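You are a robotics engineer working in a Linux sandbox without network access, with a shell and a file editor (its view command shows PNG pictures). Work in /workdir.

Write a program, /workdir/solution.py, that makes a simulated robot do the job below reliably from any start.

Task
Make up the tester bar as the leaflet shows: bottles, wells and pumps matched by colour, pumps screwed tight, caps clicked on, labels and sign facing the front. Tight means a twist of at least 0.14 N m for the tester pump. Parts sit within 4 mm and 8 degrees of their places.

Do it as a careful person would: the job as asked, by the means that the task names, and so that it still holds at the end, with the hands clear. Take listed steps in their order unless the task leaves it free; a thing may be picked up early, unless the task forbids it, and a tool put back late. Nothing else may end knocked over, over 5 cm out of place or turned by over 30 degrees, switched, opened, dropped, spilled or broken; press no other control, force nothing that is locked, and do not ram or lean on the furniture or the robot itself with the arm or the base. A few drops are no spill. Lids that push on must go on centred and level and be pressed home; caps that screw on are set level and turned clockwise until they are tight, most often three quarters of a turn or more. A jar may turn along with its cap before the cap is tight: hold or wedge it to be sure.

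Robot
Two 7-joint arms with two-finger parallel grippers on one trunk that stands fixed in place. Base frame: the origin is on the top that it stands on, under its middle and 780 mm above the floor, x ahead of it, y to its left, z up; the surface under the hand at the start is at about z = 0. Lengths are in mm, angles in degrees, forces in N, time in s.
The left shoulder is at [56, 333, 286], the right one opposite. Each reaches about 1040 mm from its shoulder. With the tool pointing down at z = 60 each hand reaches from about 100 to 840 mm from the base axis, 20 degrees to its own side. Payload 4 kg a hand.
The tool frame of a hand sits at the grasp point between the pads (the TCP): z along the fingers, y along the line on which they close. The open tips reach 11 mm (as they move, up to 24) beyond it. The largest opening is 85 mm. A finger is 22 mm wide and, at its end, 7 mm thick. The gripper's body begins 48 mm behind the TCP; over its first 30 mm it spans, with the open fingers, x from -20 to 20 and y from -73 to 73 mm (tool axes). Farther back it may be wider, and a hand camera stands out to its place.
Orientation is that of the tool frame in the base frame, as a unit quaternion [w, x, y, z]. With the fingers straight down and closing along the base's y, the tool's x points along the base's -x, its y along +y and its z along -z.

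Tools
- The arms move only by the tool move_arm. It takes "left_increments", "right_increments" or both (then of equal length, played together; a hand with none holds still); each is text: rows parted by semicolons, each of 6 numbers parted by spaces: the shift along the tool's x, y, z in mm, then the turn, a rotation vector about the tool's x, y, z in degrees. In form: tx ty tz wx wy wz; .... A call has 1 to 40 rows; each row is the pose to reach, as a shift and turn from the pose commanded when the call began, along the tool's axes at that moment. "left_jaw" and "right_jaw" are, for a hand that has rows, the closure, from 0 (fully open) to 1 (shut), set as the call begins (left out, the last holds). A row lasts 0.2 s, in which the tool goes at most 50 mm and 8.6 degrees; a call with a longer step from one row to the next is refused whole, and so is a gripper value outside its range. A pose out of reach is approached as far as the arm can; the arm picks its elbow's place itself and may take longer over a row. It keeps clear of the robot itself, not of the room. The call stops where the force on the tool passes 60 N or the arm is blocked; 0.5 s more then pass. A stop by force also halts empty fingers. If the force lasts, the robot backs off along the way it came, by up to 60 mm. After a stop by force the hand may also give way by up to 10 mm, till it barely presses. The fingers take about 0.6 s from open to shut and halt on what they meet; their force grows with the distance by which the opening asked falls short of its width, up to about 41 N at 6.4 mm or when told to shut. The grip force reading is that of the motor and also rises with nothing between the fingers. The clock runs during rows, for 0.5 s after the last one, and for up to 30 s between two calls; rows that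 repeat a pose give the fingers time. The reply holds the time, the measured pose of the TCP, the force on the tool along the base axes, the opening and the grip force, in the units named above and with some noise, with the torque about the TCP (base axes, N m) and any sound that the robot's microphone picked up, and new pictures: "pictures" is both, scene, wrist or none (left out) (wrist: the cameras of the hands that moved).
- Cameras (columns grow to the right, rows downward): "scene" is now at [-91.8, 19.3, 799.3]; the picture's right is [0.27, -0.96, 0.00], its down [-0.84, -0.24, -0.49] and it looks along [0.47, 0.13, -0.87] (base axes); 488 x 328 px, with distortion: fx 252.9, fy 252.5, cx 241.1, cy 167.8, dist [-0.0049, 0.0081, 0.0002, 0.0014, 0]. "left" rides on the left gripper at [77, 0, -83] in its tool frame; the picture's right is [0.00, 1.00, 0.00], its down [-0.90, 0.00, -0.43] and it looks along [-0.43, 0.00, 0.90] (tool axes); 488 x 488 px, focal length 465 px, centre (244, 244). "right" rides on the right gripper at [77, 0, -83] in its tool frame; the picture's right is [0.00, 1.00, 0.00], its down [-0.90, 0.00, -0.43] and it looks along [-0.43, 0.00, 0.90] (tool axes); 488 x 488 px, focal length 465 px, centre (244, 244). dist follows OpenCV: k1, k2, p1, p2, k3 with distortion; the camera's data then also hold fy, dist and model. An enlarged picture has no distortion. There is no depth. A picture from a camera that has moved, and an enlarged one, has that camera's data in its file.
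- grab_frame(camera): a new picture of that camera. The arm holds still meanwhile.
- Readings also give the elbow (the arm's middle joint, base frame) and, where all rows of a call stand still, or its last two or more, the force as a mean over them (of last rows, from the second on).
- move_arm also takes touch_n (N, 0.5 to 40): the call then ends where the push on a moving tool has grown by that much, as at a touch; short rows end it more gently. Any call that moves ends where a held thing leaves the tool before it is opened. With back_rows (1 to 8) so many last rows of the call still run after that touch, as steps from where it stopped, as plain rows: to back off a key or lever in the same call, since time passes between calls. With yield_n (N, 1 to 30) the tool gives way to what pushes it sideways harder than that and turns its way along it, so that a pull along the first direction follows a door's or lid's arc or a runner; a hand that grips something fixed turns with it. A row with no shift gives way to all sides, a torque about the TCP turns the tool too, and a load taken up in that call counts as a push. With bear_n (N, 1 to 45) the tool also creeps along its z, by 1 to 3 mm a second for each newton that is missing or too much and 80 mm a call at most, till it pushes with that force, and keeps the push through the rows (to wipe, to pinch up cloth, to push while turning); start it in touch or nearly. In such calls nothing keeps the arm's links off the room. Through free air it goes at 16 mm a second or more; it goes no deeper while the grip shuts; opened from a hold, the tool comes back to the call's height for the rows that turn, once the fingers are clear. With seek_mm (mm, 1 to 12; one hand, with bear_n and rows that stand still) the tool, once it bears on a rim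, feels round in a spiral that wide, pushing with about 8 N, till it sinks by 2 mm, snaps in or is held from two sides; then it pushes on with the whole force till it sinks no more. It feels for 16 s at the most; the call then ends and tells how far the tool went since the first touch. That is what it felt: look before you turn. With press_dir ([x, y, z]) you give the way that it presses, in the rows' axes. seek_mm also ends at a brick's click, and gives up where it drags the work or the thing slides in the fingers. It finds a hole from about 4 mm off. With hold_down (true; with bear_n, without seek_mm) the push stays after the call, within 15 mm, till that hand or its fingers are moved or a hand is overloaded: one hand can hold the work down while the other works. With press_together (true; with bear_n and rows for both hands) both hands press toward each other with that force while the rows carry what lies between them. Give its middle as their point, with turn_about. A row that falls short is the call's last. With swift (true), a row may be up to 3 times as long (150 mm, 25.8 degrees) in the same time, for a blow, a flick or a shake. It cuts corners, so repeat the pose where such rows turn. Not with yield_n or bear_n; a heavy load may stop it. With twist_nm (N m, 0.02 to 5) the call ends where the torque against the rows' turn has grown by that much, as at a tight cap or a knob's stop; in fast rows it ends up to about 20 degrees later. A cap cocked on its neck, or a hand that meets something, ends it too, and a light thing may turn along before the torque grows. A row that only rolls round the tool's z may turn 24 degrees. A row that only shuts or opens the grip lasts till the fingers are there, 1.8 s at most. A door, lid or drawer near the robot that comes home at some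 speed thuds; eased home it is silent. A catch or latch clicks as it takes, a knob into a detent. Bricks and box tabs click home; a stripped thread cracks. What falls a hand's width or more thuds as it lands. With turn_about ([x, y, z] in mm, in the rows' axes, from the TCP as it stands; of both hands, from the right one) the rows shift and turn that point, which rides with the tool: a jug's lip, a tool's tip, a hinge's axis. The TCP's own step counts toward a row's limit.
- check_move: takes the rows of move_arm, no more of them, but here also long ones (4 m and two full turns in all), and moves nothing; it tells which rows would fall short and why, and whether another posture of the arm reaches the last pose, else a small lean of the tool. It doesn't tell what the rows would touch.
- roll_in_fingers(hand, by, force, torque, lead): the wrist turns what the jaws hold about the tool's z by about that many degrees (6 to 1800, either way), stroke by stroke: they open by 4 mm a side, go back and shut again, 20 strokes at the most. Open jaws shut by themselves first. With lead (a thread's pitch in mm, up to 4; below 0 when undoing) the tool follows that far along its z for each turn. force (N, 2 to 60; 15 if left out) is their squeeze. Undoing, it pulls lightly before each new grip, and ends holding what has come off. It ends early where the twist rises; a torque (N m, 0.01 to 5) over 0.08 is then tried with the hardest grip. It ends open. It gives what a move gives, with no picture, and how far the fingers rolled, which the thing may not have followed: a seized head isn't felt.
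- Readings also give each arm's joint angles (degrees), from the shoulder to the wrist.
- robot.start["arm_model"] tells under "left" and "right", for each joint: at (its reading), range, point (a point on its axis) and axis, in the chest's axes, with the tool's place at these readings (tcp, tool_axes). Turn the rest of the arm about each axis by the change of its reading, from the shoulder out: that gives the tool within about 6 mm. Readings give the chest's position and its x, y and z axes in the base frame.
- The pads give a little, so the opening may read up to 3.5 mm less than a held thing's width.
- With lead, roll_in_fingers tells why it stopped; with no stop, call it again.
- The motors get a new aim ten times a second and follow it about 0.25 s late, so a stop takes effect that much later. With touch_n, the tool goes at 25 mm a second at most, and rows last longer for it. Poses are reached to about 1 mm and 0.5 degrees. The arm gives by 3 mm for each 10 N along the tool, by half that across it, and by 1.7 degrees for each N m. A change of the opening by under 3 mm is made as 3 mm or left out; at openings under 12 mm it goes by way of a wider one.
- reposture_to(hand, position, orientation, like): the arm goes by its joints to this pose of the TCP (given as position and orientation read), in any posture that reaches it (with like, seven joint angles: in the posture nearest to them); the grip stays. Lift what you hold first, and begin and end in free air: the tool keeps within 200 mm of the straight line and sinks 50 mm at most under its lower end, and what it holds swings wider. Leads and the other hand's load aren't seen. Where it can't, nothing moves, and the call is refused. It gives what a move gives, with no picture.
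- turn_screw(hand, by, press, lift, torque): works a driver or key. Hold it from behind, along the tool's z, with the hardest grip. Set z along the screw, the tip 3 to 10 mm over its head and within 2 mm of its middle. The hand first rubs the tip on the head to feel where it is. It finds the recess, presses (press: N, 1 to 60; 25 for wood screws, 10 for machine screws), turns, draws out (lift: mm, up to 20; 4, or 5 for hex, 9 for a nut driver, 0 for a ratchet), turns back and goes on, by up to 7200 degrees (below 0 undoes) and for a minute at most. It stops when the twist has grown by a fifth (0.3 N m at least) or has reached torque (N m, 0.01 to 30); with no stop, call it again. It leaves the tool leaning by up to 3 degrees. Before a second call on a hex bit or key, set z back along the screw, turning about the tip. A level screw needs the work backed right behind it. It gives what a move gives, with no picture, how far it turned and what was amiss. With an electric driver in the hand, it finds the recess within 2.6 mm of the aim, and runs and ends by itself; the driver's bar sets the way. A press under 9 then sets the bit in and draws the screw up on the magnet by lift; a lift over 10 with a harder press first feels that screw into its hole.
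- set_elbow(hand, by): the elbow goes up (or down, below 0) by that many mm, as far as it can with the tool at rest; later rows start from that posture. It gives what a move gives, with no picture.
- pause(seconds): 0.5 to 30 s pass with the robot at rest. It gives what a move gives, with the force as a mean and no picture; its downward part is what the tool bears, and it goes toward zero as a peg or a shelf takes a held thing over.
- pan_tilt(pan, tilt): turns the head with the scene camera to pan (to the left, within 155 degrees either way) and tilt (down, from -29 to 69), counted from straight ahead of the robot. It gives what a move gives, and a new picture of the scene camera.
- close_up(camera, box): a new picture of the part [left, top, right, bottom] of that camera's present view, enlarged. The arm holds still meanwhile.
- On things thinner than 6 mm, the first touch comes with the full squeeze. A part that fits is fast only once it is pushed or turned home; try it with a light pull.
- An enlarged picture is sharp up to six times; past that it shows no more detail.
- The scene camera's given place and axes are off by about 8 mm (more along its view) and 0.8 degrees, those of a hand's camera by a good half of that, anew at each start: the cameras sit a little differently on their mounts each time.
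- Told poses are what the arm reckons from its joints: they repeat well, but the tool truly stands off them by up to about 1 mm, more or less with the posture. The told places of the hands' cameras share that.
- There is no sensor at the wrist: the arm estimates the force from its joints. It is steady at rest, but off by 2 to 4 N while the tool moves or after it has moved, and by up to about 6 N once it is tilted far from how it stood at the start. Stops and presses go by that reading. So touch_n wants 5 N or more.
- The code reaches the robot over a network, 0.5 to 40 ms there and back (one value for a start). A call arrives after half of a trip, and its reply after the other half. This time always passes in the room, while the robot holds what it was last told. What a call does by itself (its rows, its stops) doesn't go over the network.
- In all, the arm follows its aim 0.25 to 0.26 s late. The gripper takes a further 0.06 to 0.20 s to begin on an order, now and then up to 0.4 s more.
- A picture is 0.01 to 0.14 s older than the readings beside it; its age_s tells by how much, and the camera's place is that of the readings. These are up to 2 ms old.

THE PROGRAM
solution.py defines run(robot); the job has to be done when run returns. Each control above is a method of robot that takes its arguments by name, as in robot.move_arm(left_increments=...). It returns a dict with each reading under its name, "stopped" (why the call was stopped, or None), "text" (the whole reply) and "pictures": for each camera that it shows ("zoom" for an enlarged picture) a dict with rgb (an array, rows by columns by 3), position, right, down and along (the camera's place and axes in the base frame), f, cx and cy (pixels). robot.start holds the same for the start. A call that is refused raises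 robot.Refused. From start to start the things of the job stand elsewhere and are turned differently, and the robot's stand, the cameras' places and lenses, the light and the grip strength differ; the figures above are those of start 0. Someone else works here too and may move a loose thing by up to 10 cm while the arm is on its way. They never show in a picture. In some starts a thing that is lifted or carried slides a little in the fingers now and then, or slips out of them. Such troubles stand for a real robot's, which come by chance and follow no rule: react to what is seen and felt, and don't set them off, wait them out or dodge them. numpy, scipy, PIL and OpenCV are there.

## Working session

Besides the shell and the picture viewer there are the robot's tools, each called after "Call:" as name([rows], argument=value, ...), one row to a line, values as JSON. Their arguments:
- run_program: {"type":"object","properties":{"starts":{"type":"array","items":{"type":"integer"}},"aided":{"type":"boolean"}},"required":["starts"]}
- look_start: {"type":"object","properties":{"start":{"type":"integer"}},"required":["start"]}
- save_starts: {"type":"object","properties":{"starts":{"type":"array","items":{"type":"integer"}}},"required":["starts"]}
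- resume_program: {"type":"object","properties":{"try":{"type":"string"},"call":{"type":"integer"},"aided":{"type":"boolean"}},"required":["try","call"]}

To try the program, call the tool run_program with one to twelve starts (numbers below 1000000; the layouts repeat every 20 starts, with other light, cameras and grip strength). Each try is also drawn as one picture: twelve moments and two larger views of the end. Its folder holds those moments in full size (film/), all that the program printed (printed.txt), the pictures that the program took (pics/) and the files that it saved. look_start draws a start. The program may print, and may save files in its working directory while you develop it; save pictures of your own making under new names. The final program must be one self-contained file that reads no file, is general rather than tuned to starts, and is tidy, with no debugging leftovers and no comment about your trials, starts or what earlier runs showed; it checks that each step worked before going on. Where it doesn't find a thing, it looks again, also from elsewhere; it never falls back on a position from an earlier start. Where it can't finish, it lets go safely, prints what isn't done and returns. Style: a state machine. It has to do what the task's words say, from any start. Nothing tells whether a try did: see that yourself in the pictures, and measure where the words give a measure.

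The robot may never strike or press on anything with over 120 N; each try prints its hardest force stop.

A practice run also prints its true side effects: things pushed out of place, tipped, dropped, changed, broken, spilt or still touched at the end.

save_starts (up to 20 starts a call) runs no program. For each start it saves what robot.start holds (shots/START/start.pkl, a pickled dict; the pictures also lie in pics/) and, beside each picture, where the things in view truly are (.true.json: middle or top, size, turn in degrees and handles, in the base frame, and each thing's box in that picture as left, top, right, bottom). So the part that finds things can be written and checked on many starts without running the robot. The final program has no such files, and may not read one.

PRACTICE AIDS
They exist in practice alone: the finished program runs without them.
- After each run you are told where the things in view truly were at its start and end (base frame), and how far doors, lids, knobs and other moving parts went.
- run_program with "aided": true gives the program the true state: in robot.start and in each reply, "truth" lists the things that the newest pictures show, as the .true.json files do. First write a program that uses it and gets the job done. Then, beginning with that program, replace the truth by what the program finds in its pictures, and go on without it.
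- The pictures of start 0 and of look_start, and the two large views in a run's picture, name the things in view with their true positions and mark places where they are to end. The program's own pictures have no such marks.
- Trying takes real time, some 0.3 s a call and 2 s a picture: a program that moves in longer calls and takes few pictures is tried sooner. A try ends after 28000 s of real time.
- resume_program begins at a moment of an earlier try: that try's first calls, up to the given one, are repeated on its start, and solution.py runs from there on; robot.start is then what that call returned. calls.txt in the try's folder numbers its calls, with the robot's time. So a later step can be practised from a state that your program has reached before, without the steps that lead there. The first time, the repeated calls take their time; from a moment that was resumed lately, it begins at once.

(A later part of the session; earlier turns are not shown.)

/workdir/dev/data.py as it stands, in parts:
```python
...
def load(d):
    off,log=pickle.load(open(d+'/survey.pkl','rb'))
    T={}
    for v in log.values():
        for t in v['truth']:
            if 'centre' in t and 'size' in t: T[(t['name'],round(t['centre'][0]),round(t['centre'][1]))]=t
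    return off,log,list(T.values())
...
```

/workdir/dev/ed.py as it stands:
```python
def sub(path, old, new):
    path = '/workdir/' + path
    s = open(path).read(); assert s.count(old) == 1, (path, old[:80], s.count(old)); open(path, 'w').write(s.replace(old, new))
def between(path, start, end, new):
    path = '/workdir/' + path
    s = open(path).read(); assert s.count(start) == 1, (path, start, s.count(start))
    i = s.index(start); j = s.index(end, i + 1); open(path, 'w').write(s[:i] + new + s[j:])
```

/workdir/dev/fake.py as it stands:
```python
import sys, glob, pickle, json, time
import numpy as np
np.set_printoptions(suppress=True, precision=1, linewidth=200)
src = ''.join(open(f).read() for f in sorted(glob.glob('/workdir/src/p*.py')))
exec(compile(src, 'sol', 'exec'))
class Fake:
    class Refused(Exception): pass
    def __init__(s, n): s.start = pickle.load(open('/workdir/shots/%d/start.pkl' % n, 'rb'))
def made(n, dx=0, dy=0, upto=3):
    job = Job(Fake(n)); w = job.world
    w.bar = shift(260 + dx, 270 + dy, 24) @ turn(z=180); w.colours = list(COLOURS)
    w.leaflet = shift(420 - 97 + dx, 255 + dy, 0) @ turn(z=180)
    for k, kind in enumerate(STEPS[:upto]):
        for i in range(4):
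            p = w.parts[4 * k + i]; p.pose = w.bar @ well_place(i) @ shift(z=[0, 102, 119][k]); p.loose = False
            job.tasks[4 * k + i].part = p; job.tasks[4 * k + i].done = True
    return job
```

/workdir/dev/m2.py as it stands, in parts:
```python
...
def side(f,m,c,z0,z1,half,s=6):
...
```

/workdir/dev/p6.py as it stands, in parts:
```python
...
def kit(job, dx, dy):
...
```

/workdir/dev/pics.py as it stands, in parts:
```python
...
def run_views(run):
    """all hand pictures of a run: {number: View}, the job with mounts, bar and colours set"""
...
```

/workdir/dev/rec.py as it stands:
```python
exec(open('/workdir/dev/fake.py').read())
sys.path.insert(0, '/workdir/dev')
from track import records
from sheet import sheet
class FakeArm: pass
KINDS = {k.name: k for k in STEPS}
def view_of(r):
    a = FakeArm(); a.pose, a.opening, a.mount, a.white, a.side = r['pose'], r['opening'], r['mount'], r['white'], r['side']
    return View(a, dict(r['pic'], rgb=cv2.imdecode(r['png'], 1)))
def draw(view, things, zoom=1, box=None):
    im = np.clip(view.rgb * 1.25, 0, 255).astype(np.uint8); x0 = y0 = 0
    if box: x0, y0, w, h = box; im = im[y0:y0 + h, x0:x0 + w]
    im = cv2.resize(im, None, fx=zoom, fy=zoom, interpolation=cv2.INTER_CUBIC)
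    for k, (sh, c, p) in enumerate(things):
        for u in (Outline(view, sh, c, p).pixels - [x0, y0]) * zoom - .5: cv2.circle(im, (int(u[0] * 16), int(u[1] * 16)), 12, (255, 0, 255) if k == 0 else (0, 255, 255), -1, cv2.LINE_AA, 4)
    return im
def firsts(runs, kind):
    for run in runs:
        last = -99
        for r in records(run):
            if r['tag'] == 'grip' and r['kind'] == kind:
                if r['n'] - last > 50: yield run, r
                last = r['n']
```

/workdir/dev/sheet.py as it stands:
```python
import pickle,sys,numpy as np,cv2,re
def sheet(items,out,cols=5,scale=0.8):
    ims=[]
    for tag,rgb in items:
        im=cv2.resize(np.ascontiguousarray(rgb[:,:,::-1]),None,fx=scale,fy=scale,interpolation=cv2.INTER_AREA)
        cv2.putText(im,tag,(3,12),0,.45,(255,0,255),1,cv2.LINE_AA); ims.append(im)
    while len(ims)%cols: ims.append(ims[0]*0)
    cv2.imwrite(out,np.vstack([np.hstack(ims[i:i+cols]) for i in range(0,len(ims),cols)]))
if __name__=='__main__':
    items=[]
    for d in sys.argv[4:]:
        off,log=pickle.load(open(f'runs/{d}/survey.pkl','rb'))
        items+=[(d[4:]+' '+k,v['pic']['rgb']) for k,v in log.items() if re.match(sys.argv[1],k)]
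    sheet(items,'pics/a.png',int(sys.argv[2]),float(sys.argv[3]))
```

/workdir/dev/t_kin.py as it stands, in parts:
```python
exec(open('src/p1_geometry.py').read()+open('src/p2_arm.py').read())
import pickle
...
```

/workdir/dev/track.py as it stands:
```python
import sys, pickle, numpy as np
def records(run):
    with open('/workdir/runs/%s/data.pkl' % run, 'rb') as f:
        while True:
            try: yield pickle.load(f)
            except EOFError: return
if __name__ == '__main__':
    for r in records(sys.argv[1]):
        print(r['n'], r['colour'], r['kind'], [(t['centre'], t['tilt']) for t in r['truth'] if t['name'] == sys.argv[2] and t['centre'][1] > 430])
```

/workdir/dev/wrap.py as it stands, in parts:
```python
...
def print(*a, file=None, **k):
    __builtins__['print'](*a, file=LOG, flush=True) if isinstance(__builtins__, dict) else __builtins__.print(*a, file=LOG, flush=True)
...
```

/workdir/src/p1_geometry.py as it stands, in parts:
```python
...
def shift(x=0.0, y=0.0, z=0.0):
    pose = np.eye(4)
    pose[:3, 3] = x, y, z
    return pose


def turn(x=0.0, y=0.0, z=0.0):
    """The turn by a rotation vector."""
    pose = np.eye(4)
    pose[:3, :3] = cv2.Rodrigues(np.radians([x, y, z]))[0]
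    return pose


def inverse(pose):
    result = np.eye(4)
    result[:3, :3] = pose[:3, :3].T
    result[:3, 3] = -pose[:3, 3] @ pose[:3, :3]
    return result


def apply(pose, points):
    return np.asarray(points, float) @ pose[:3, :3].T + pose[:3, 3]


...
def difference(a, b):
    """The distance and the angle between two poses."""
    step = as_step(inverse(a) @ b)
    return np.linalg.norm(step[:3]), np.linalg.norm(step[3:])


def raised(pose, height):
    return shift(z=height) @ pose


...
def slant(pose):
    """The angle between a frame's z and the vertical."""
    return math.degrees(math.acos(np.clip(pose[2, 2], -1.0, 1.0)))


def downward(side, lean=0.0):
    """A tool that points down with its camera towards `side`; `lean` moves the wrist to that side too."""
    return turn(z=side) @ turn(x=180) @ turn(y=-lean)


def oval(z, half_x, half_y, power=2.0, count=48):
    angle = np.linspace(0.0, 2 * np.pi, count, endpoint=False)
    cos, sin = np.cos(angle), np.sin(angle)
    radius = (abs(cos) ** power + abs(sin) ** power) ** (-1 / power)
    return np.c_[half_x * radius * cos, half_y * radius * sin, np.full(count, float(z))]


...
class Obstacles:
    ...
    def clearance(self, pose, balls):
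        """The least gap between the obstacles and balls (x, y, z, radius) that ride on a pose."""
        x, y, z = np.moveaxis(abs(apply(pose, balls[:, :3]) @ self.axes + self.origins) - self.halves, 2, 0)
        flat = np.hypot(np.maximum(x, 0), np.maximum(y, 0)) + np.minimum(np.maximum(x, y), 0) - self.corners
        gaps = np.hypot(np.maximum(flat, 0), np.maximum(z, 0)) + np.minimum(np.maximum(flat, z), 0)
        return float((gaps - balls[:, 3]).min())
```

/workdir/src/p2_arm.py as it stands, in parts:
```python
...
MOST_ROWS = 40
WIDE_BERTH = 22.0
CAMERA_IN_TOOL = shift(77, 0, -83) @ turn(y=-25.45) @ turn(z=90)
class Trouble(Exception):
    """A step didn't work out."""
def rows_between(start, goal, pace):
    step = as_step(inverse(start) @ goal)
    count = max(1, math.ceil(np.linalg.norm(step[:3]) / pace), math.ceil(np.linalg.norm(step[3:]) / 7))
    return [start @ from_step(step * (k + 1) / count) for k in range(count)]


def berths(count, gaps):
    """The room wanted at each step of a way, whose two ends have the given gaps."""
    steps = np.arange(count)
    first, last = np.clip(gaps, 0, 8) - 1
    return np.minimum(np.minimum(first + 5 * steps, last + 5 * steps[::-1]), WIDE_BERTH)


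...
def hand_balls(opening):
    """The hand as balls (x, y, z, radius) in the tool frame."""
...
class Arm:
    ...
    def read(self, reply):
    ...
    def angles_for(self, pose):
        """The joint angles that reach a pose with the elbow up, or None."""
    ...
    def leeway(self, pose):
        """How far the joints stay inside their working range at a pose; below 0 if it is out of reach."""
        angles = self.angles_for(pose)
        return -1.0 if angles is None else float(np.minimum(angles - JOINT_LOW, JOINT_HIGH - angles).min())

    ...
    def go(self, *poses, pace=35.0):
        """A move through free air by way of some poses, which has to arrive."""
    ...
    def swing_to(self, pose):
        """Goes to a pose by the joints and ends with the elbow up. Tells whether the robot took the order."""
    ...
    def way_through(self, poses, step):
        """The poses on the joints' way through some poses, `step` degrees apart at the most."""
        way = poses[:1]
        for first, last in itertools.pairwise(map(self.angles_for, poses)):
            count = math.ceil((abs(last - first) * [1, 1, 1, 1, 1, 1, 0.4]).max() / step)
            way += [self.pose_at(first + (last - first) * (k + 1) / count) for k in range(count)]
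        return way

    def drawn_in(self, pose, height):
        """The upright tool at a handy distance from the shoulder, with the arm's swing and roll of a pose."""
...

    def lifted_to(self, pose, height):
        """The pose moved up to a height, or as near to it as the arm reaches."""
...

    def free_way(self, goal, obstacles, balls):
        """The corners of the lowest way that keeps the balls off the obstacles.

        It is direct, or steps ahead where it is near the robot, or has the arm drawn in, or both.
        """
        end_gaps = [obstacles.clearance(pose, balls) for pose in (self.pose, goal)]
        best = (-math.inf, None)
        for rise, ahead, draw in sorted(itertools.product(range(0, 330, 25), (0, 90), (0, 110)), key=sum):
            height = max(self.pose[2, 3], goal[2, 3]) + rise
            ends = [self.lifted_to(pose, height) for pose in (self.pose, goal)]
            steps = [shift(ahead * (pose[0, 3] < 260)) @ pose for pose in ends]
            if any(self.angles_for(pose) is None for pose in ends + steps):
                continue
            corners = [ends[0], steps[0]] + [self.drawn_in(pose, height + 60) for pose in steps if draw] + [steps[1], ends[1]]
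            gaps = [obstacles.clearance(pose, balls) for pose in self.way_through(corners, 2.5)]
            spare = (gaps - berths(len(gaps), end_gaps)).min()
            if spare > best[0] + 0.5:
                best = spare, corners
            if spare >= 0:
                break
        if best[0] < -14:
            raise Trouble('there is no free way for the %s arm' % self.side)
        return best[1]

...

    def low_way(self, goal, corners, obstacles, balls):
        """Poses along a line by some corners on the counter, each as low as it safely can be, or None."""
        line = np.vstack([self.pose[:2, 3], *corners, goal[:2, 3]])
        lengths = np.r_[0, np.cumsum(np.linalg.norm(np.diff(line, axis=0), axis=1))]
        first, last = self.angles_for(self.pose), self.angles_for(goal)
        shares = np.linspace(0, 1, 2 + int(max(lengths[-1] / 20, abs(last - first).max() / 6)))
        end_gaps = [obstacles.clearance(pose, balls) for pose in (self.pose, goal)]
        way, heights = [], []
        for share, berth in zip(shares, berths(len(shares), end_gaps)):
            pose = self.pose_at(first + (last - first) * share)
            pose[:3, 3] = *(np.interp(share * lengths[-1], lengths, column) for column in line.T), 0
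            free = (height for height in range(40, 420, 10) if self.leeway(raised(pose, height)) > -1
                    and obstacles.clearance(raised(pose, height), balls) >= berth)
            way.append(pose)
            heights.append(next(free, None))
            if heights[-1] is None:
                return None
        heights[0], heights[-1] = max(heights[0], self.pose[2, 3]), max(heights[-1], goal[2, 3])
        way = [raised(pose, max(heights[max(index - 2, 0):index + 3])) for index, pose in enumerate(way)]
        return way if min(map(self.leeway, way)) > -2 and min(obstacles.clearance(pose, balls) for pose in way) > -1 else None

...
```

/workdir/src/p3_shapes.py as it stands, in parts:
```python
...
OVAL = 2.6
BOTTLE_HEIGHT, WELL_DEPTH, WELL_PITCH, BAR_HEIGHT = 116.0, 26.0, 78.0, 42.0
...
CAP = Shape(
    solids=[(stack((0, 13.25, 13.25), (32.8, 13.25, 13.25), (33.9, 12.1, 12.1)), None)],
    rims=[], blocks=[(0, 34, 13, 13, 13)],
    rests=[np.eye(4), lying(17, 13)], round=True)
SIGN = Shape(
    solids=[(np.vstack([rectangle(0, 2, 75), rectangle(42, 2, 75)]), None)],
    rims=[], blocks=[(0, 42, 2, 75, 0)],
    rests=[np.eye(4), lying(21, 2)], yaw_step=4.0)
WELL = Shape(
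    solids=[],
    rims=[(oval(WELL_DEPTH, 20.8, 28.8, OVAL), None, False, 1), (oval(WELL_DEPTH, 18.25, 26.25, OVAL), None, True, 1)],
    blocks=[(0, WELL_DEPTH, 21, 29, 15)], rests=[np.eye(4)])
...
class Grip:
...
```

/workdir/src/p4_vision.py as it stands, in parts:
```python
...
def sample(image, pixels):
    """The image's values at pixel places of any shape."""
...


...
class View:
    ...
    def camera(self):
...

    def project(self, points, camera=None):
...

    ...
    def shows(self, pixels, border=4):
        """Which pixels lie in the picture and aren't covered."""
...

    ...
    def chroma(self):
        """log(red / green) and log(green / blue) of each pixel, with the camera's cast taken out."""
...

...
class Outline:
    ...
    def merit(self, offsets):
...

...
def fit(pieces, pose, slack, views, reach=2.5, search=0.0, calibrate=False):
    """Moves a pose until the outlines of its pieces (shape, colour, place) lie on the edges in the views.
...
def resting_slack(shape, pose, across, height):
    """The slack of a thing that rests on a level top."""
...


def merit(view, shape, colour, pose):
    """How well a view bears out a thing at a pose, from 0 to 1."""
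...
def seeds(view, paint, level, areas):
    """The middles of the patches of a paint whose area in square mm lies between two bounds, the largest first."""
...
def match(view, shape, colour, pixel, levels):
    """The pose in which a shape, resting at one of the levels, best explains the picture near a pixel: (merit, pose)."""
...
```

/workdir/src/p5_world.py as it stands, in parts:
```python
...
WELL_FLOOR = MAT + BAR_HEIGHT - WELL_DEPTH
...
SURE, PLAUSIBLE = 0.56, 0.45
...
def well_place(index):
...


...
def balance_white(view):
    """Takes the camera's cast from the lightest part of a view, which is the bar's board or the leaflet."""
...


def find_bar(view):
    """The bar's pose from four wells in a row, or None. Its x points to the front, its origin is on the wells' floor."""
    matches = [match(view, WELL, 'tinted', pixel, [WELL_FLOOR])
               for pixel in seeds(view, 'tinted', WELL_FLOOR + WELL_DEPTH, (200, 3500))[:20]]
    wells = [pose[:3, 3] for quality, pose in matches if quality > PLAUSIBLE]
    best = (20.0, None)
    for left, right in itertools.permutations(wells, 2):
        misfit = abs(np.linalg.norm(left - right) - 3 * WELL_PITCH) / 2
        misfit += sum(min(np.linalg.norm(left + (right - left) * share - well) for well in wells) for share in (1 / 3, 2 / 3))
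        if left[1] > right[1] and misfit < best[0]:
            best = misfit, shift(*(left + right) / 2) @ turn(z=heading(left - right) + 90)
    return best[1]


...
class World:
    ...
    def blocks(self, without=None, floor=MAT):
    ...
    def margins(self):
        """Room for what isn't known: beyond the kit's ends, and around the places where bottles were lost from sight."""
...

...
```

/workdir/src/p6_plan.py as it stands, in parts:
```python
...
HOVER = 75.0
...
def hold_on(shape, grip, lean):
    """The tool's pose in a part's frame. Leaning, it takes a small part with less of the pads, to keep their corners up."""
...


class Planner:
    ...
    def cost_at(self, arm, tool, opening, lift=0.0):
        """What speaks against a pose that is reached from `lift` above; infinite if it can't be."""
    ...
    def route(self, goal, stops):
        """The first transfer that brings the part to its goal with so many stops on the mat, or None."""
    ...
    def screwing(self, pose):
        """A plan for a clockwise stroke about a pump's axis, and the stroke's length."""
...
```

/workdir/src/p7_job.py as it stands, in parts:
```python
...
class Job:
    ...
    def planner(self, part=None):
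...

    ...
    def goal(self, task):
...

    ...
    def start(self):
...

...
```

View /workdir/runs/019_start14/film.png

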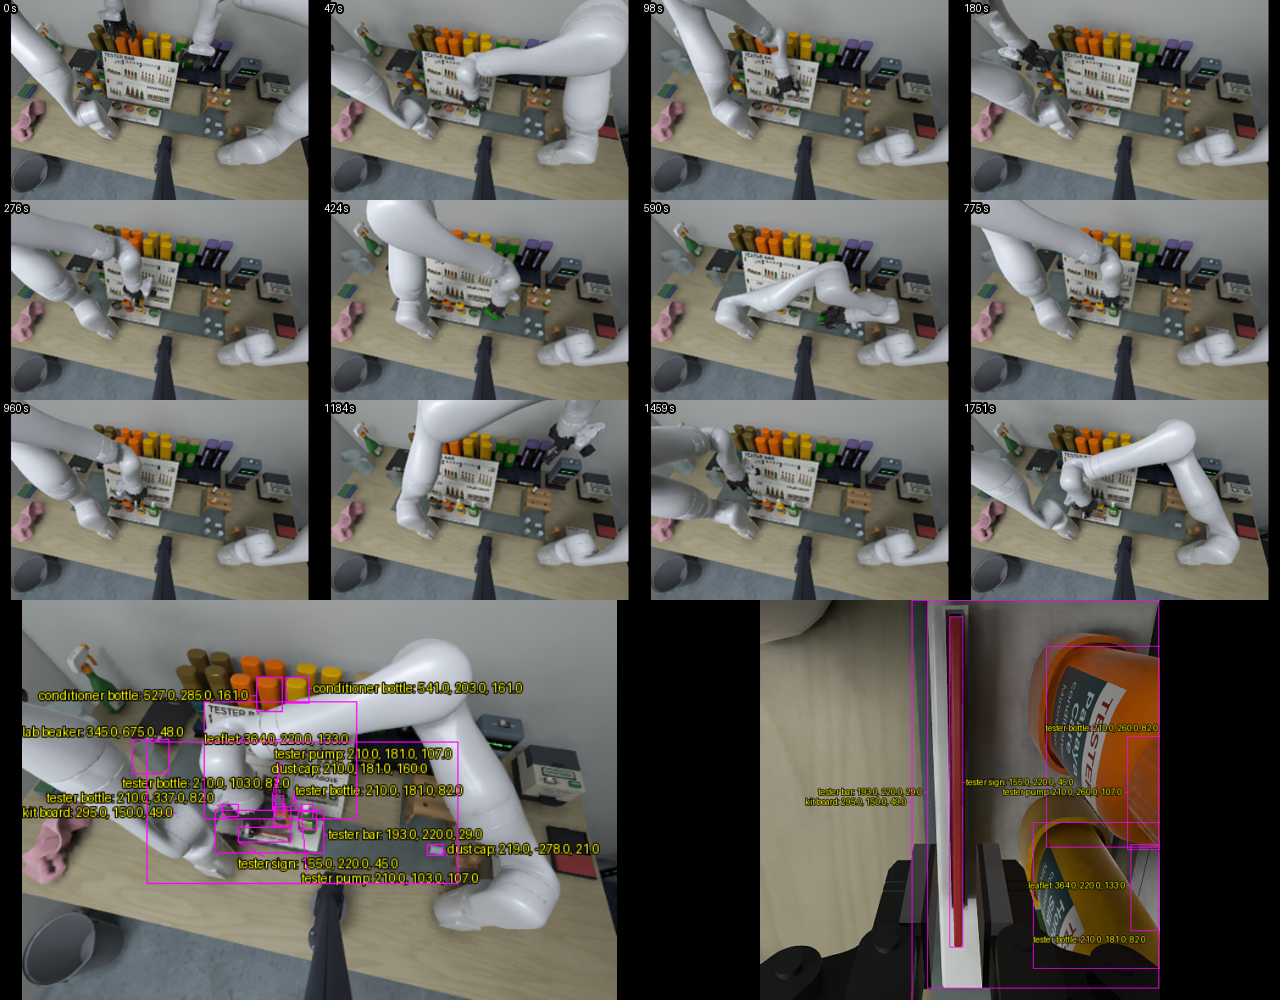

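```bash
cd /workdir && cat > dev/c1.py <<'E'
exec(open('/workdir/dev/p6.py').read().split("if __name__")[0])
dx,dy=-50,-50
job = made(0, dx, dy, 2); kit(job, dx, dy); w = job.world
for k in (0,1,2):
    w.parts[8+k].pose = w.bar @ well_place(k) @ shift(z=119); w.parts[8+k].loose=False
p = w.parts[11]; t = job.tasks[11]
for yaw in range(0,360,30):
    p.pose = shift(219,-278,8) @ turn(z=yaw) @ CAP.rests[1]
    out=[]
    for stops in range(3):
        t0=time.time(); plan = job.planner(p).route(job.goal(t), stops)
        out.append(None if plan is None else '%s c%.0f lean%.0f'%(plan.arm.side[0], plan.cost, 180-slant(p.pose@plan.hold)))
    print(yaw, out)
E
python3 dev/c1.py; grep -E "cap" runs/019_start14/log.txt | head -3 | cut -c1-900 | tail -1 | cut -c1-200; sed -n 2,6p runs/019_start14/log.txt | cut -c1-700
```

```text
0 [None, 'l c32 lean0', 'l c42 lean0']
30 [None, 'l c32 lean0', 'l c43 lean0']
60 [None, 'l c45 lean0', 'l c56 lean0']
90 [None, None, None]
120 ['l c22 lean45', 'l c34 lean45', 'l c50 lean15']
150 ['l c23 lean37', 'l c32 lean0', 'l c42 lean0']
180 [None, 'l c32 lean0', 'l c42 lean0']
210 [None, 'l c32 lean0', 'l c42 lean0']
240 [None, 'l c42 lean0', 'l c53 lean0']
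270 [None, None, None]
300 [None, 'l c41 lean15', 'l c51 lean15']
330 [None, 'l c32 lean0', 'l c43 lean0']
cap of the brown well: done
  right mount [ 0.6  0.5  4.8 -0.2  0.3  0.2] bar [209.6 220.4  22.6] -180.0
  left mount [-3.3 -1.1 -2.2  0.3 -0.1 -0.4] bar [211.4 219.3  22.6] 179.6
  ['brown', 'orange', 'yellow', 'green'] leaflet [363.5 219.1  -1.4] clutter [([297.0, -199.0], [17.0, 12.0]), ([207.0, -360.0], [33.0, 20.0]), ([361.0, -262.0], [74.0, 74.0])]
  brown bottle [275.8 574.2  66. ] | orange bottle [365.3 559.8  66. ] | yellow bottle [291.9 475.3  66. ] | green bottle [366.8 471.9  66. ] | brown pump [ 389.2 -220.2  121. ] | orange pump [ 319.7 -220.2  121. ] | yellow pump [ 389.3 -289.8  121. ] | green pump [ 319.9 -289.9  121. ] | blue cap [ 221.4 -276.3   21.2] | blue cap [ 230.8 -216.6   25. ] | blue cap [ 166.9 -216.6   25. ] | blue cap [ 167.2 -288.6   25. ] | red sign [197.6 526.   29. ]
   print_evidence -1.00
```

View /workdir/runs/019_start1/pics/015_right.png

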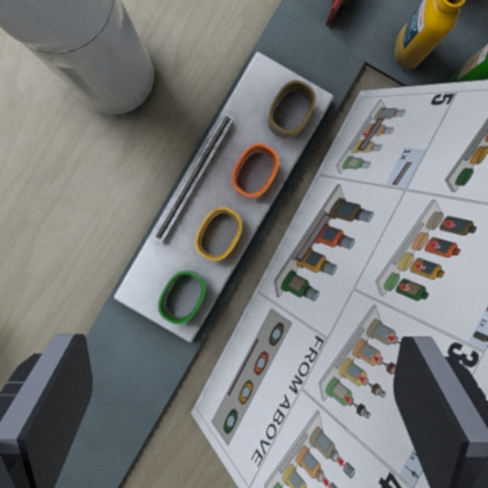

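```bash
cd /workdir && cat > dev/c2.py <<'E'
exec(open('/workdir/dev/pics.py').read())
job, files, view = run_views('019_start1')
for a in job.arms: a.mount=np.zeros(6)
v = view(files[15]); balance_white(v); print(v.arm.white)
for px in seeds(v,'tinted',WELL_FLOOR+WELL_DEPTH,(200,3500))[:20]:
    q,p = match(v,WELL,'tinted',px,[WELL_FLOOR]); print(px, '%.2f'%q, None if p is None else p[:3,3])
print(find_bar(v))
pts = v.project(apply(job.world.bar@well_place(0), oval(WELL_DEPTH,19.5,27.5,OVAL)))
print(np.median(sample(v.chroma(),pts),0))
E
python3 dev/c2.py 2>&1 | tail -30
cat > dev/c3.py <<'E'
exec(open('/workdir/dev/p6.py').read().split("if __name__")[0])
dx,dy=-50,0
job = made(0, dx, dy, 2); kit(job, dx, dy); w = job.world
p = w.parts[4]; R,L = job.arms
for act in job.arms:
    job.arm=act
    sp, st = job.planner(p).screwing(raised(p.pose,5)); print(sp.arm.side, st, sp.cost, sp.grip.side, 180-slant(sp.hold))
goal = raised(raised(p.pose,5)@sp.hold, HOVER); arm=sp.arm
arm.pose = shift(*arm.shoulder[:2] + [110, 380 * arm.sign], 380) @ downward(40 * arm.sign)
ob = Obstacles(w.blocks()+w.margins()); balls=hand_balls(85)
print('goal', goal[:3,3], arm.angles_for(goal), 'gap', ob.clearance(goal,balls), 'lift', arm.lifted_to(goal,600)[2,3])
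try: print([c[:3,3] for c in arm.free_way(goal,ob,balls)])
except Trouble as e: print(e)
E
python3 dev/c3.py; grep -A3 "#92[0-9]" runs/019_start8/log.txt | tail -8 | cut -c1-200
```

```text
[1. 1. 1.]
[430.2  32.3] 0.42 [346.8 543.5  24. ]
[219.4 235. ] 0.60 [263.7 224.4  24. ]
[183.4 299.6] 0.45 [262.8 150.9  24. ]
[257.6 171.1] 0.38 [265.  299.6  24. ]
[295.  107.4] 0.51 [263.9 377.1  24. ]
[420.8 268.7] 0.29 [466.9 314.2  24. ]
[477.4  72.5] 0.23 [430.3 525.4  24. ]
[313.5 265.1] 0.27 [368.1 270.   24. ]
[295.4 287.4] 0.27 [365.5 215.5  24. ]
None
[-0. -0.]
left 120.0 18.632441620838193 260 8.000000000000057
left 120.0 10.632441620838192 260 8.000000000000057
goal [210.4 389.2 232.8] [ 32.8 -11.4   0.  131.8  -6.5  65.2 -44.2] gap 38.11668257084206 lift 470.0
[array([169.9, 709.9, 380. ]), array([169.9, 709.9, 380. ]), array([210.4, 389.2, 380. ]), array([210.4, 389.2, 380. ])]
  #928 check m 0.86 d 0.7 a 0.4
sign: done
#928 t=1487 cpu=54 REVIEW 
#928 t=1487 cpu=54 FINISH 
TROUBLE #929 finish the right arm fell short of its aim (out of reach)
finish: the right arm fell short of its aim (out of reach)
Not done: pump of the brown well, cap of the brown well
END calls 929 pics 98 t=1489 ['pump of the brown well', 'cap of the brown well']
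```

```bash
cd /workdir && cat > dev/c3.py <<'E'
exec(open('/workdir/dev/p6.py').read().split("if __name__")[0])
exec(open('/workdir/dev/pics.py').read())
j2, files, view = run_views('019_start8')
dx,dy=-50,0
job = made(0, dx, dy, 2); kit(job, dx, dy); w = job.world
R,L = job.arms
for n in (630, 928):
    f = files[min(files, key=lambda k: abs(k-n))]; v = view(f); arm = R; arm.pose = v.tool
    print(f[-16:], arm.pose[:3,3], arm.angles_for(arm.pose), 'lean %.0f'%(180-slant(arm.pose)), arm.pose[:3,2]*100, 'lift', arm.lifted_to(arm.pose,600)[2,3])
    goal = shift(*arm.shoulder[:2] + [110, 380 * arm.sign], 380) @ downward(40 * arm.sign)
    ob = Obstacles(w.blocks()+w.margins()); balls=hand_balls(40)
    print('gap', ob.clearance(arm.pose,balls), arm.angles_for(goal))
    try: print([c[:3,3] for c in arm.free_way(goal,ob,balls)])
    except Trouble as e: print(e)
E
python3 dev/c3.py; tail -5 runs/019_start8/calls.txt; grep -B3 -A1 "REFUSED" runs/019_start8/log.txt | cut -c1-160
```

```text
s/648_right.json [ 373.8 -142.1  391.4] [ 50.7  10.7   0.   84.4 -23.7  94.1 111. ] lean 25 [ 21.3 -37.1 -90.4] lift 490.0
gap 121.51120412429026 [-73.9  11.2   0.   80.5  -0.   88.3 -33.9]
[array([ 373.8, -142.1,  391.4]), array([ 373.8, -142.1,  391.4]), array([ 169.9, -710.1,  391.4]), array([ 169.9, -710.1,  391.4])]
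cs/928_left.json [177.8  20.4 301. ] [ 83.7  23.3   0.   83.6 -14.8  93.7 145.4] lean 25 [ 21.6 -36.8 -90.4] lift 400.0
gap 80.57841917939948 [-73.9  11.2   0.   80.5  -0.   88.3 -33.9]
[array([177.8,  20.4, 380. ]), array([177.8,  20.4, 380. ]), array([ 169.9, -710.1,  380. ]), array([ 169.9, -710.1,  380. ])]
925 1485.5 s move_arm
926 1486.7 s move_arm
927 1487.4 s move_arm
928 1487.4 s grab_frame
929 1489.2 s move_arm
  #859 poke [0. 0.] gap -8.2 lat [ 0.2 -0.5] F [1.9 1.5 1.3] NO TOUCH
#868 t=1395 cpu=51 PICK right red sign at [194.9  -8.8  29. ] slant 0 w4.41 cost 31 lean 8/8 side 135/-90 final well None
  #887 closed open 4.0 F [-0.7 -0.6  0.7]
   REFUSED reposture_to it found no way there; nothing moved
  #896 grip [ 0.  0.  0. -0.  0. -0.] m 0.63>0.70 open 4.0 TRUE [-1.8  0.7  0.2] tilt 0
```

```bash
cd /workdir && cat dev/rec.py | head -20; cat > dev/c3.py <<'E'
exec(open('/workdir/dev/p6.py').read().split("if __name__")[0])
exec(open('/workdir/dev/pics.py').read())
rs = []
with open('/workdir/runs/019_start8/data.pkl','rb') as f:
    while True:
        try: rs.append(pickle.load(f))
        except EOFError: break
dx,dy=-50,0
job = made(0, dx, dy, 2); kit(job, dx, dy); w = job.world
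R,L = job.arms
for n, up in ((630, 75-34), (928, 75-39)):
    r = [r for r in rs if r['n']<n][-1]; arm = R; arm.pose = arm.lifted_to(r['pose'], r['pose'][2,3]+up)
    print(r['n'], r['side'], arm.pose[:3,3], arm.angles_for(arm.pose), 'lean %.0f'%(180-slant(arm.pose)), arm.pose[:3,2]*100, 'lift', arm.lifted_to(arm.pose,600)[2,3], 'leeway', arm.leeway(arm.pose))
    goal = shift(*arm.shoulder[:2] + [110, 380 * arm.sign], 380) @ downward(40 * arm.sign)
    ob = Obstacles(w.blocks()+w.margins()); balls=hand_balls(40)
    print('gap', ob.clearance(arm.pose,balls), arm.angles_for(goal))
    try: print([c[:3,3] for c in arm.free_way(goal,ob,balls)])
    except Trouble as e: print(e)
E
python3 dev/c3.py
```

```text
exec(open('/workdir/dev/fake.py').read())
sys.path.insert(0, '/workdir/dev')
from track import records
from sheet import sheet
class FakeArm: pass
KINDS = {k.name: k for k in STEPS}
def view_of(r):
    a = FakeArm(); a.pose, a.opening, a.mount, a.white, a.side = r['pose'], r['opening'], r['mount'], r['white'], r['side']
    return View(a, dict(r['pic'], rgb=cv2.imdecode(r['png'], 1)))
def draw(view, things, zoom=1, box=None):
    im = np.clip(view.rgb * 1.25, 0, 255).astype(np.uint8); x0 = y0 = 0
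    if box: x0, y0, w, h = box; im = im[y0:y0 + h, x0:x0 + w]
    im = cv2.resize(im, None, fx=zoom, fy=zoom, interpolation=cv2.INTER_CUBIC)
    for k, (sh, c, p) in enumerate(things):
        for u in (Outline(view, sh, c, p).pixels - [x0, y0]) * zoom - .5: cv2.circle(im, (int(u[0] * 16), int(u[1] * 16)), 12, (255, 0, 255) if k == 0 else (0, 255, 255), -1, cv2.LINE_AA, 4)
    return im
def firsts(runs, kind):
    for run in runs:
        last = -99
        for r in records(run):
617 right [210.6 381.4 234.5] [77.8 52.3  0.  39.4  0.5 73.3 -1.9] lean 15 [  4.6  25.5 -96.6] lift 320.0 leeway 23.4120804382866
gap 22.617436180151557 [-73.9  11.2   0.   80.5  -0.   88.3 -33.9]
there is no free way for the right arm
896 right [155.6 276.4 155.6] [ 80.5  42.6   0.   72.6   1.3  56.5 170.5] lean 8 [  0.5  14.5 -98.9] lift 430.0 leeway 1.5079956931026857
gap 2.335382011865164 [-73.9  11.2   0.   80.5  -0.   88.3 -33.9]
[array([155.6, 276.4, 380. ]), array([155.6, 276.4, 380. ]), array([126. ,  64.4, 440. ]), array([ 171.1, -714.3,  440. ]), array([ 169.9, -710.1,  380. ]), array([ 169.9, -710.1,  380. ])]
```

```bash
cd /workdir && cat >> dev/c3.py <<'E'
r = [r for r in rs if r['n']<630][-1]; arm.pose = arm.lifted_to(r['pose'], r['pose'][2,3]+41)
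B = w.blocks()+w.margins()
for height in (380, 460):
    ends=[arm.lifted_to(p,height) for p in (arm.pose,goal)]
    corners=[ends[0]]+[arm.drawn_in(p,height+60) for p in ends]+[ends[1]]
    way=arm.way_through(corners,2.5)
    gaps=[ob.clearance(p,balls) for p in way]; k=int(np.argmin(gaps)); print(np.array(gaps[:24]), way[k][:3,3], [c[:3,3] for c in corners])
    i=int(np.argmin([Obstacles([b]).clearance(way[k],balls) for b in B])); print(i, inverse(B[i][0])[:3,3], B[i][1])
    print(balls[np.argmin([Obstacles([B[i]]).clearance(way[k],b[None]) for b in balls])])
E
python3 dev/c3.py | tail -8; grep -E "^  (right|left) mount|leaflet" runs/019_start8/log.txt | cut -c1-200
```

```text
gap 2.335382011865164 [-73.9  11.2   0.   80.5  -0.   88.3 -33.9]
[array([155.6, 276.4, 380. ]), array([155.6, 276.4, 380. ]), array([126. ,  64.4, 440. ]), array([ 171.1, -714.3,  440. ]), array([ 169.9, -710.1,  380. ]), array([ 169.9, -710.1,  380. ])]
[ 22.6  16.9  12.    8.3   6.1   5.8   5.7   7.9  12.4  18.9  27.2  29.6  33.8  39.7  47.1  55.9  65.9  76.9  88.8 101.4 114.7 122.1 137.5 151.1] [195.  305.2 371.8] [array([210.6, 381.4, 320. ]), array([144.3,  60.9, 440. ]), array([ 171.1, -714.3,  440. ]), array([ 169.9, -710.1,  380. ])]
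10 [ 59.9 329.9 475. ] (63, 63, 225.0)
[  6.  -59.1 -75.7  10. ]
[ 22.6  14.9   9.1   6.1   5.5   7.1  12.6  21.6  28.6  33.6  41.4  51.7  64.1  78.3  94.  110.8 122.1 137.5 151.1 164.8 179.7 195.7 212.6 228.3] [196.7 313.7 382.6] [array([210.6, 381.4, 320. ]), array([144.3,  60.9, 520. ]), array([ 171.1, -714.3,  520. ]), array([ 169.9, -710.1,  460. ])]
10 [ 59.9 329.9 475. ] (63, 63, 225.0)
[  6.  -59.1 -75.7  10. ]
  right mount [ 3.1  1.8 -6.9  0.3 -0.  -0.6] bar [210.5 269.6  22.8] -180.0
  left mount [-3.5 -0.4  5.4  0.3  0.3  0.2] bar [210.2 270.6  24.3] 179.9
  ['brown', 'orange', 'yellow', 'green'] leaflet [375.1 251.3   0.3] clutter [([207.0, -314.0], [30.0, 20.0]), ([362.0, -208.0], [73.0, 75.0])]
```

```bash
cd /workdir && cat dev/ed.py; cat > dev/c4.py <<'E'
exec(open('/workdir/dev/p6.py').read().split("if __name__")[0])
for dx,dy in ((0,0),(-50,0),(-50,-50)):
    job = made(0, dx, dy, 3); kit(job, dx, dy); w = job.world; p=w.parts[12]; P=job.planner(p); goal=job.goal(job.tasks[12]); R=job.arms[0]
    print(dx,dy)
    for h in (24,28,32,37,41):
        out=[]
        for side in (90,270):
          for lean in (0,8,-8,15,-15):
            for along in (0,-8,8):
              tool=goal@hold_on(SIGN,Grip(side,h,4,0,along),lean)
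              balls=hand_balls(13); c=P.cost_at(R,tool,13,75)
              out.append((c,side,lean,along,P.solid.clearance(tool,balls[balls[:,2]<=-15]),P.solid.clearance(tool,balls[balls[:,2]>-15])))
        print(h,' | '.join('c%.0f s%d l%d a%d gap %.1f tip %.1f'%o for o in sorted(out)[:3]))
E
python3 dev/c4.py
```

```text
def sub(path, old, new):
    path = '/workdir/' + path
    s = open(path).read(); assert s.count(old) == 1, (path, old[:80], s.count(old)); open(path, 'w').write(s.replace(old, new))
def between(path, start, end, new):
    path = '/workdir/' + path
    s = open(path).read(); assert s.count(start) == 1, (path, start, s.count(start))
    i = s.index(start); j = s.index(end, i + 1); open(path, 'w').write(s[:i] + new + s[j:])
0 0
24 cinf s90 l-15 a-8 gap -15.6 tip 2.4 | cinf s90 l-15 a0 gap -12.4 tip 2.4 | cinf s90 l-15 a8 gap -9.6 tip 2.4
28 cinf s90 l-15 a-8 gap -15.6 tip 5.7 | cinf s90 l-15 a0 gap -12.8 tip 5.7 | cinf s90 l-15 a8 gap -8.4 tip 5.7
32 cinf s90 l-15 a-8 gap -17.0 tip 9.3 | cinf s90 l-15 a0 gap -13.1 tip 9.3 | cinf s90 l-15 a8 gap -7.1 tip 9.3
37 c13 s270 l0 a0 gap 3.6 tip 16.0 | c14 s90 l0 a0 gap 3.6 tip 16.0 | c16 s270 l-8 a-8 gap 2.4 tip 15.0
41 c12 s270 l0 a0 gap 4.5 tip 20.0 | c12 s90 l0 a0 gap 4.5 tip 20.0 | c13 s270 l-8 a-8 gap 3.5 tip 18.9
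-50 0
24 cinf s90 l-15 a-8 gap -18.1 tip 2.4 | cinf s90 l-15 a0 gap -15.9 tip 2.4 | cinf s90 l-15 a8 gap -15.9 tip 2.4
28 cinf s90 l-15 a-8 gap -18.1 tip 5.7 | cinf s90 l-15 a0 gap -15.9 tip 5.7 | cinf s90 l-15 a8 gap -15.9 tip 5.7
32 cinf s90 l-15 a-8 gap -18.1 tip 9.3 | cinf s90 l-15 a0 gap -15.9 tip 9.3 | cinf s90 l-15 a8 gap -15.9 tip 9.3
37 c18 s90 l8 a-8 gap 2.4 tip 15.0 | cinf s90 l-15 a-8 gap -18.1 tip 14.1 | cinf s90 l-15 a0 gap -15.9 tip 14.1
41 c16 s90 l8 a-8 gap 3.5 tip 18.9 | cinf s90 l-15 a-8 gap -18.1 tip 18.1 | cinf s90 l-15 a0 gap -15.9 tip 18.1
-50 -50
24 cinf s90 l-15 a-8 gap -15.6 tip 2.4 | cinf s90 l-15 a0 gap -13.9 tip 2.4 | cinf s90 l-15 a8 gap -12.0 tip 2.4
28 cinf s90 l-15 a-8 gap -15.6 tip 5.7 | cinf s90 l-15 a0 gap -13.9 tip 5.7 | cinf s90 l-15 a8 gap -12.0 tip 5.7
32 cinf s90 l-15 a-8 gap -17.0 tip 9.3 | cinf s90 l-15 a0 gap -13.9 tip 9.3 | cinf s90 l-15 a8 gap -12.0 tip 9.3
37 c13 s270 l0 a0 gap 3.6 tip 16.0 | c16 s270 l-8 a-8 gap 2.4 tip 15.0 | c17 s90 l0 a0 gap 3.6 tip 16.0
41 c12 s270 l0 a0 gap 4.5 tip 20.0 | c13 s270 l-8 a-8 gap 3.5 tip 18.9 | c15 s90 l0 a0 gap 4.5 tip 20.0
```

```bash
cd /workdir && cat > dev/c4.py <<'E'
exec(open('/workdir/dev/p6.py').read().split("if __name__")[0])
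dx,dy=0,0
job = made(0, dx, dy, 3); kit(job, dx, dy); w = job.world; p=w.parts[12]; P=job.planner(p); goal=job.goal(job.tasks[12]); R=job.arms[0]
B=w.blocks(p)
for h in (24,28,30,32,34,37,41):
    tool=goal@hold_on(SIGN,Grip(90,h,4,0,0),0); balls=hand_balls(13); balls=balls[balls[:,2]<=-15]
    g=[P.solid.clearance(tool,b[None]) for b in balls]; k=np.argsort(g)[[0,2,4]]
    i=int(np.argmin([Obstacles([b]).clearance(tool,balls[k[0]][None]) for b in B]))
    print(h, np.array(g)[k], balls[k].tolist().__repr__()[:0], balls[k[0]], balls[k[1]], balls[k[2]], inverse(B[i][0])[:3,3], B[i][1])
E
python3 dev/c4.py
```

```text
24 [0.3 1.2 4.3]  [ -6.  -48.1 -57.4  10. ] [ -6.  -41.9 -47.6  10. ] [ -6.  -54.3 -67.1  10. ] [260.  309.   69.5] (16, 24, 45.5)
28 [1.2 2.  4.4]  [ -6.  -41.9 -47.6  10. ] [ -6.  -48.1 -57.4  10. ] [ -6.  -35.7 -37.9  10. ] [260.  309.   69.5] (16, 24, 45.5)
30 [1.2 2.7 4.4]  [ -6.  -41.9 -47.6  10. ] [ -6.  -48.1 -57.4  10. ] [ -6.  -35.7 -37.9  10. ] [260.  309.   69.5] (16, 24, 45.5)
32 [1.5 3.7 4.4]  [ -6.  -41.9 -47.6  10. ] [ -6.  -48.1 -57.4  10. ] [ -6.  -35.7 -37.9  10. ] [260.  309.   69.5] (16, 24, 45.5)
34 [2.1 4.4 4.8]  [ -6.  -41.9 -47.6  10. ] [ -6.  -35.7 -37.9  10. ] [ -6.  -48.1 -57.4  10. ] [260.  309.   69.5] (16, 24, 45.5)
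37 [3.6 4.4 6.9]  [ -6.  -41.9 -47.6  10. ] [ -6.  -35.7 -37.9  10. ] [ -6.  -48.1 -57.4  10. ] [260.  309.   69.5] (16, 24, 45.5)
41 [4.5 5.  7.8]  [ -6.  -35.7 -37.9  10. ] [ -6.  -41.9 -47.6  10. ] [ -6.  -54.3 -67.1  10. ] [260.  309.   69.5] (16, 24, 45.5)
```

```bash
cd /workdir && cp -r src /tmp/src_019 && cat > /tmp/e1.py <<'E'
exec(open('/workdir/dev/ed.py').read())
between('src/p2_arm.py', '    def free_way(self', '    def low_way(self', '''    def way_out(self, pose, obstacles, balls):
        """Small steps from a pose up and away from the obstacles, until there is room around the balls."""
        way, least = [pose], min(0.0, self.leeway(pose))
        while len(way) < 25 and (gap := obstacles.clearance(way[-1], balls)) < ROOMY:
            spread = (0, -10, 10) if gap > 0 else (0,)
            steps = [shift(*step) @ way[-1] for step in itertools.product(spread, spread, (10, 0))]
            best = max((step for step in steps if self.leeway(step) >= least),
                       key=lambda step: round(obstacles.clearance(step, balls) + 0.3 * step[2, 3]), default=way[-1])
            if difference(best, way[-1])[0] < 1:
                break
            way.append(best)
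        return way

    def free_way(self, start, goal, obstacles, balls):
        """The corners of the lowest way across that keeps the balls off the obstacles, direct or with the arm drawn in."""
        end_gaps = [obstacles.clearance(pose, balls) for pose in (start, goal)]
        best = (-math.inf, None)
        for rise, draw in sorted(itertools.product(range(0, 330, 25), (0, 110)), key=sum):
            height = max(start[2, 3], goal[2, 3]) + rise
            first, last = (self.lifted_to(pose, height) for pose in (start, goal))
            if self.angles_for(first) is None or self.angles_for(last) is None:
                continue
            corners = [first] + [self.drawn_in(pose, height + 60) for pose in (first, last) if draw] + [last]
            way = rows_between(start, first, 25) + self.way_through(corners, 2.5) + rows_between(last, goal, 25)
            spare = ([obstacles.clearance(pose, balls) for pose in way] - berths(len(way), end_gaps)).min()
            if spare > best[0] + 0.5:
                best = spare, corners
            if spare >= 0:
                break
        if best[0] < 5 - WIDE_BERTH:
            raise Trouble('there is no free way for the %s arm' % self.side)
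        return best[1]

    def travel(self, goal, obstacles, balls):
        """Goes out into the open, across by the joints, and in to a pose."""
        way_out, way_in = self.way_out(self.pose, obstacles, balls), self.way_out(goal, obstacles, balls)[::-1]
        corners = self.free_way(way_out[-1], way_in[0], obstacles, balls)
        if difference(self.pose, corners[0])[0] > 2:
            self.go(*way_out[2::2], way_out[-1], corners[0])
        for before, pose in itertools.pairwise(self.way_through(corners, 50)):
            angles = self.angles_for(pose)
            near = abs(angles - self.angles_for(before)).max() < 8 and abs(angles - self.angles).max() < 45
            if near or not self.swing_to(pose):
                self.go(*self.way_through([before, pose], 12)[1:])
        self.go(*way_in[::2], goal, goal)

''')
sub('src/p2_arm.py', 'WIDE_BERTH = 22.0', 'WIDE_BERTH, ROOMY = 22.0, 40.0')
sub('src/p5_world.py', "for quality, pose in matches if quality > PLAUSIBLE]\n    best = (20.0", "for quality, pose in matches if quality > 0.3]\n    best = (20.0")
E
python3 /tmp/e1.py && cat > dev/c3.py <<'E'
exec(open('/workdir/dev/p6.py').read().split("if __name__")[0])
exec(open('/workdir/dev/pics.py').read())
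rs = list(records('019_start8'))
dx,dy=-50,0
R=None
for n, up, upto in ((630, 75-34, 2), (928, 75-39, 3)):
    job = made(0, dx, dy, upto); kit(job, dx, dy); w = job.world; R,L = job.arms
    if upto==3: w.parts[12].pose = w.bar@shift(55)
    r = [r for r in rs if r['n']<n][-1]; arm = R; arm.pose = arm.lifted_to(r['pose'], r['pose'][2,3]+up)
    goal = shift(*arm.shoulder[:2] + [110, 380 * arm.sign], 380) @ downward(40 * arm.sign)
    ob = Obstacles(w.blocks()+w.margins()); balls=hand_balls(40 if upto==2 else 13)
    out = arm.way_out(arm.pose, ob, balls); print([(p[:3,3].round().tolist(), round(ob.clearance(p,balls))) for p in out])
    t0=time.time(); c=arm.free_way(out[-1],goal,ob,balls); print([p[:3,3] for p in c], time.time()-t0, min(ob.clearance(p,balls) for p in arm.way_through(c,2.5)))
job, files, view = run_views('019_start1')
for a in job.arms: a.mount=np.zeros(6)
v = view(files[15]); balance_white(v); print(find_bar(v)[:3,3])
E
python3 dev/c3.py
```

```text
[([211.0, 381.0, 234.0], 23), ([221.0, 391.0, 244.0], 36), ([231.0, 391.0, 254.0], 45)]
[array([230.6, 391.4, 290. ]), array([154.6,  58.5, 440. ]), array([ 171.1, -714.3,  440. ]), array([ 169.9, -710.1,  380. ])] 0.6267600059509277 21.596971763261934
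[([156.0, 276.0, 156.0], 4), ([156.0, 266.0, 166.0], 12), ([166.0, 256.0, 176.0], 17), ([156.0, 246.0, 186.0], 23), ([156.0, 246.0, 196.0], 23), ([156.0, 236.0, 206.0], 25), ([156.0, 236.0, 216.0], 31), ([156.0, 226.0, 226.0], 38), ([156.0, 216.0, 236.0], 45)]
[array([155.6, 216.4, 380. ]), array([133.7,  63. , 440. ]), array([ 171.1, -714.3,  440. ]), array([ 169.9, -710.1,  380. ])] 0.11843037605285645 44.5874410184465
[263.3 264.   24. ]
```

```bash
cd /workdir && cat > dev/c5.py <<'E'
exec(open('/workdir/dev/pics.py').read())
ims=[]
for run,(dx,dy) in (('019_start4',(0,0)),('019_start1',(0,0)),('019_start8',(-50,0)),('019_start14',(-50,-50)),('018_start5',(0,0)),('018_start6',(0,0))):
    job, files, view = run_views(run)
    pose0 = shift(247+dx,576+dy,8)@turn(z=180)
    for n,f in files.items():
        d=json.load(open(f)); 
        if np.linalg.norm(np.array(d['position'])[:2]-pose0[:2,3])>260 or n<700: continue
        v=view(f); e=apply(inverse(pose0),v.camera[:3,3])
        if e[0]<90 or not v.shows(v.project(pose0[None,:3,3]),30)[0]: continue
        p=fit([(SIGN,'red',np.eye(4))],pose0,resting_slack(SIGN,pose0,4,0),[v],2.0,6.0)
        if merit(v,SIGN,'red',p)<0.4: continue
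        g=np.mgrid[2:3,-80:80:480j,47:-5:156j].reshape(3,480,156).transpose(2,1,0)
        ims.append(np.clip(sample(v.rgb,v.project(apply(p,g)))*1.3,0,255).astype(np.uint8)); print(run,n,e)
cv2.imwrite('/tmp/signs.png', np.vstack([np.hstack(ims[k:k+2]) for k in range(0,len(ims)-1,2)])[:,:,::-1])
E
python3 dev/c5.py
```

```text
019_start4 965 [166.1   3.1 318. ]
019_start1 1056 [170.4   0.8 318.3]
019_start8 883 [163.4   4.5 302.1]
019_start14 1108 [165.9   3.  308.7]
018_start5 878 [164.    2.3 305.7]
018_start6 1111 [163.7  10.6 305.5]
```

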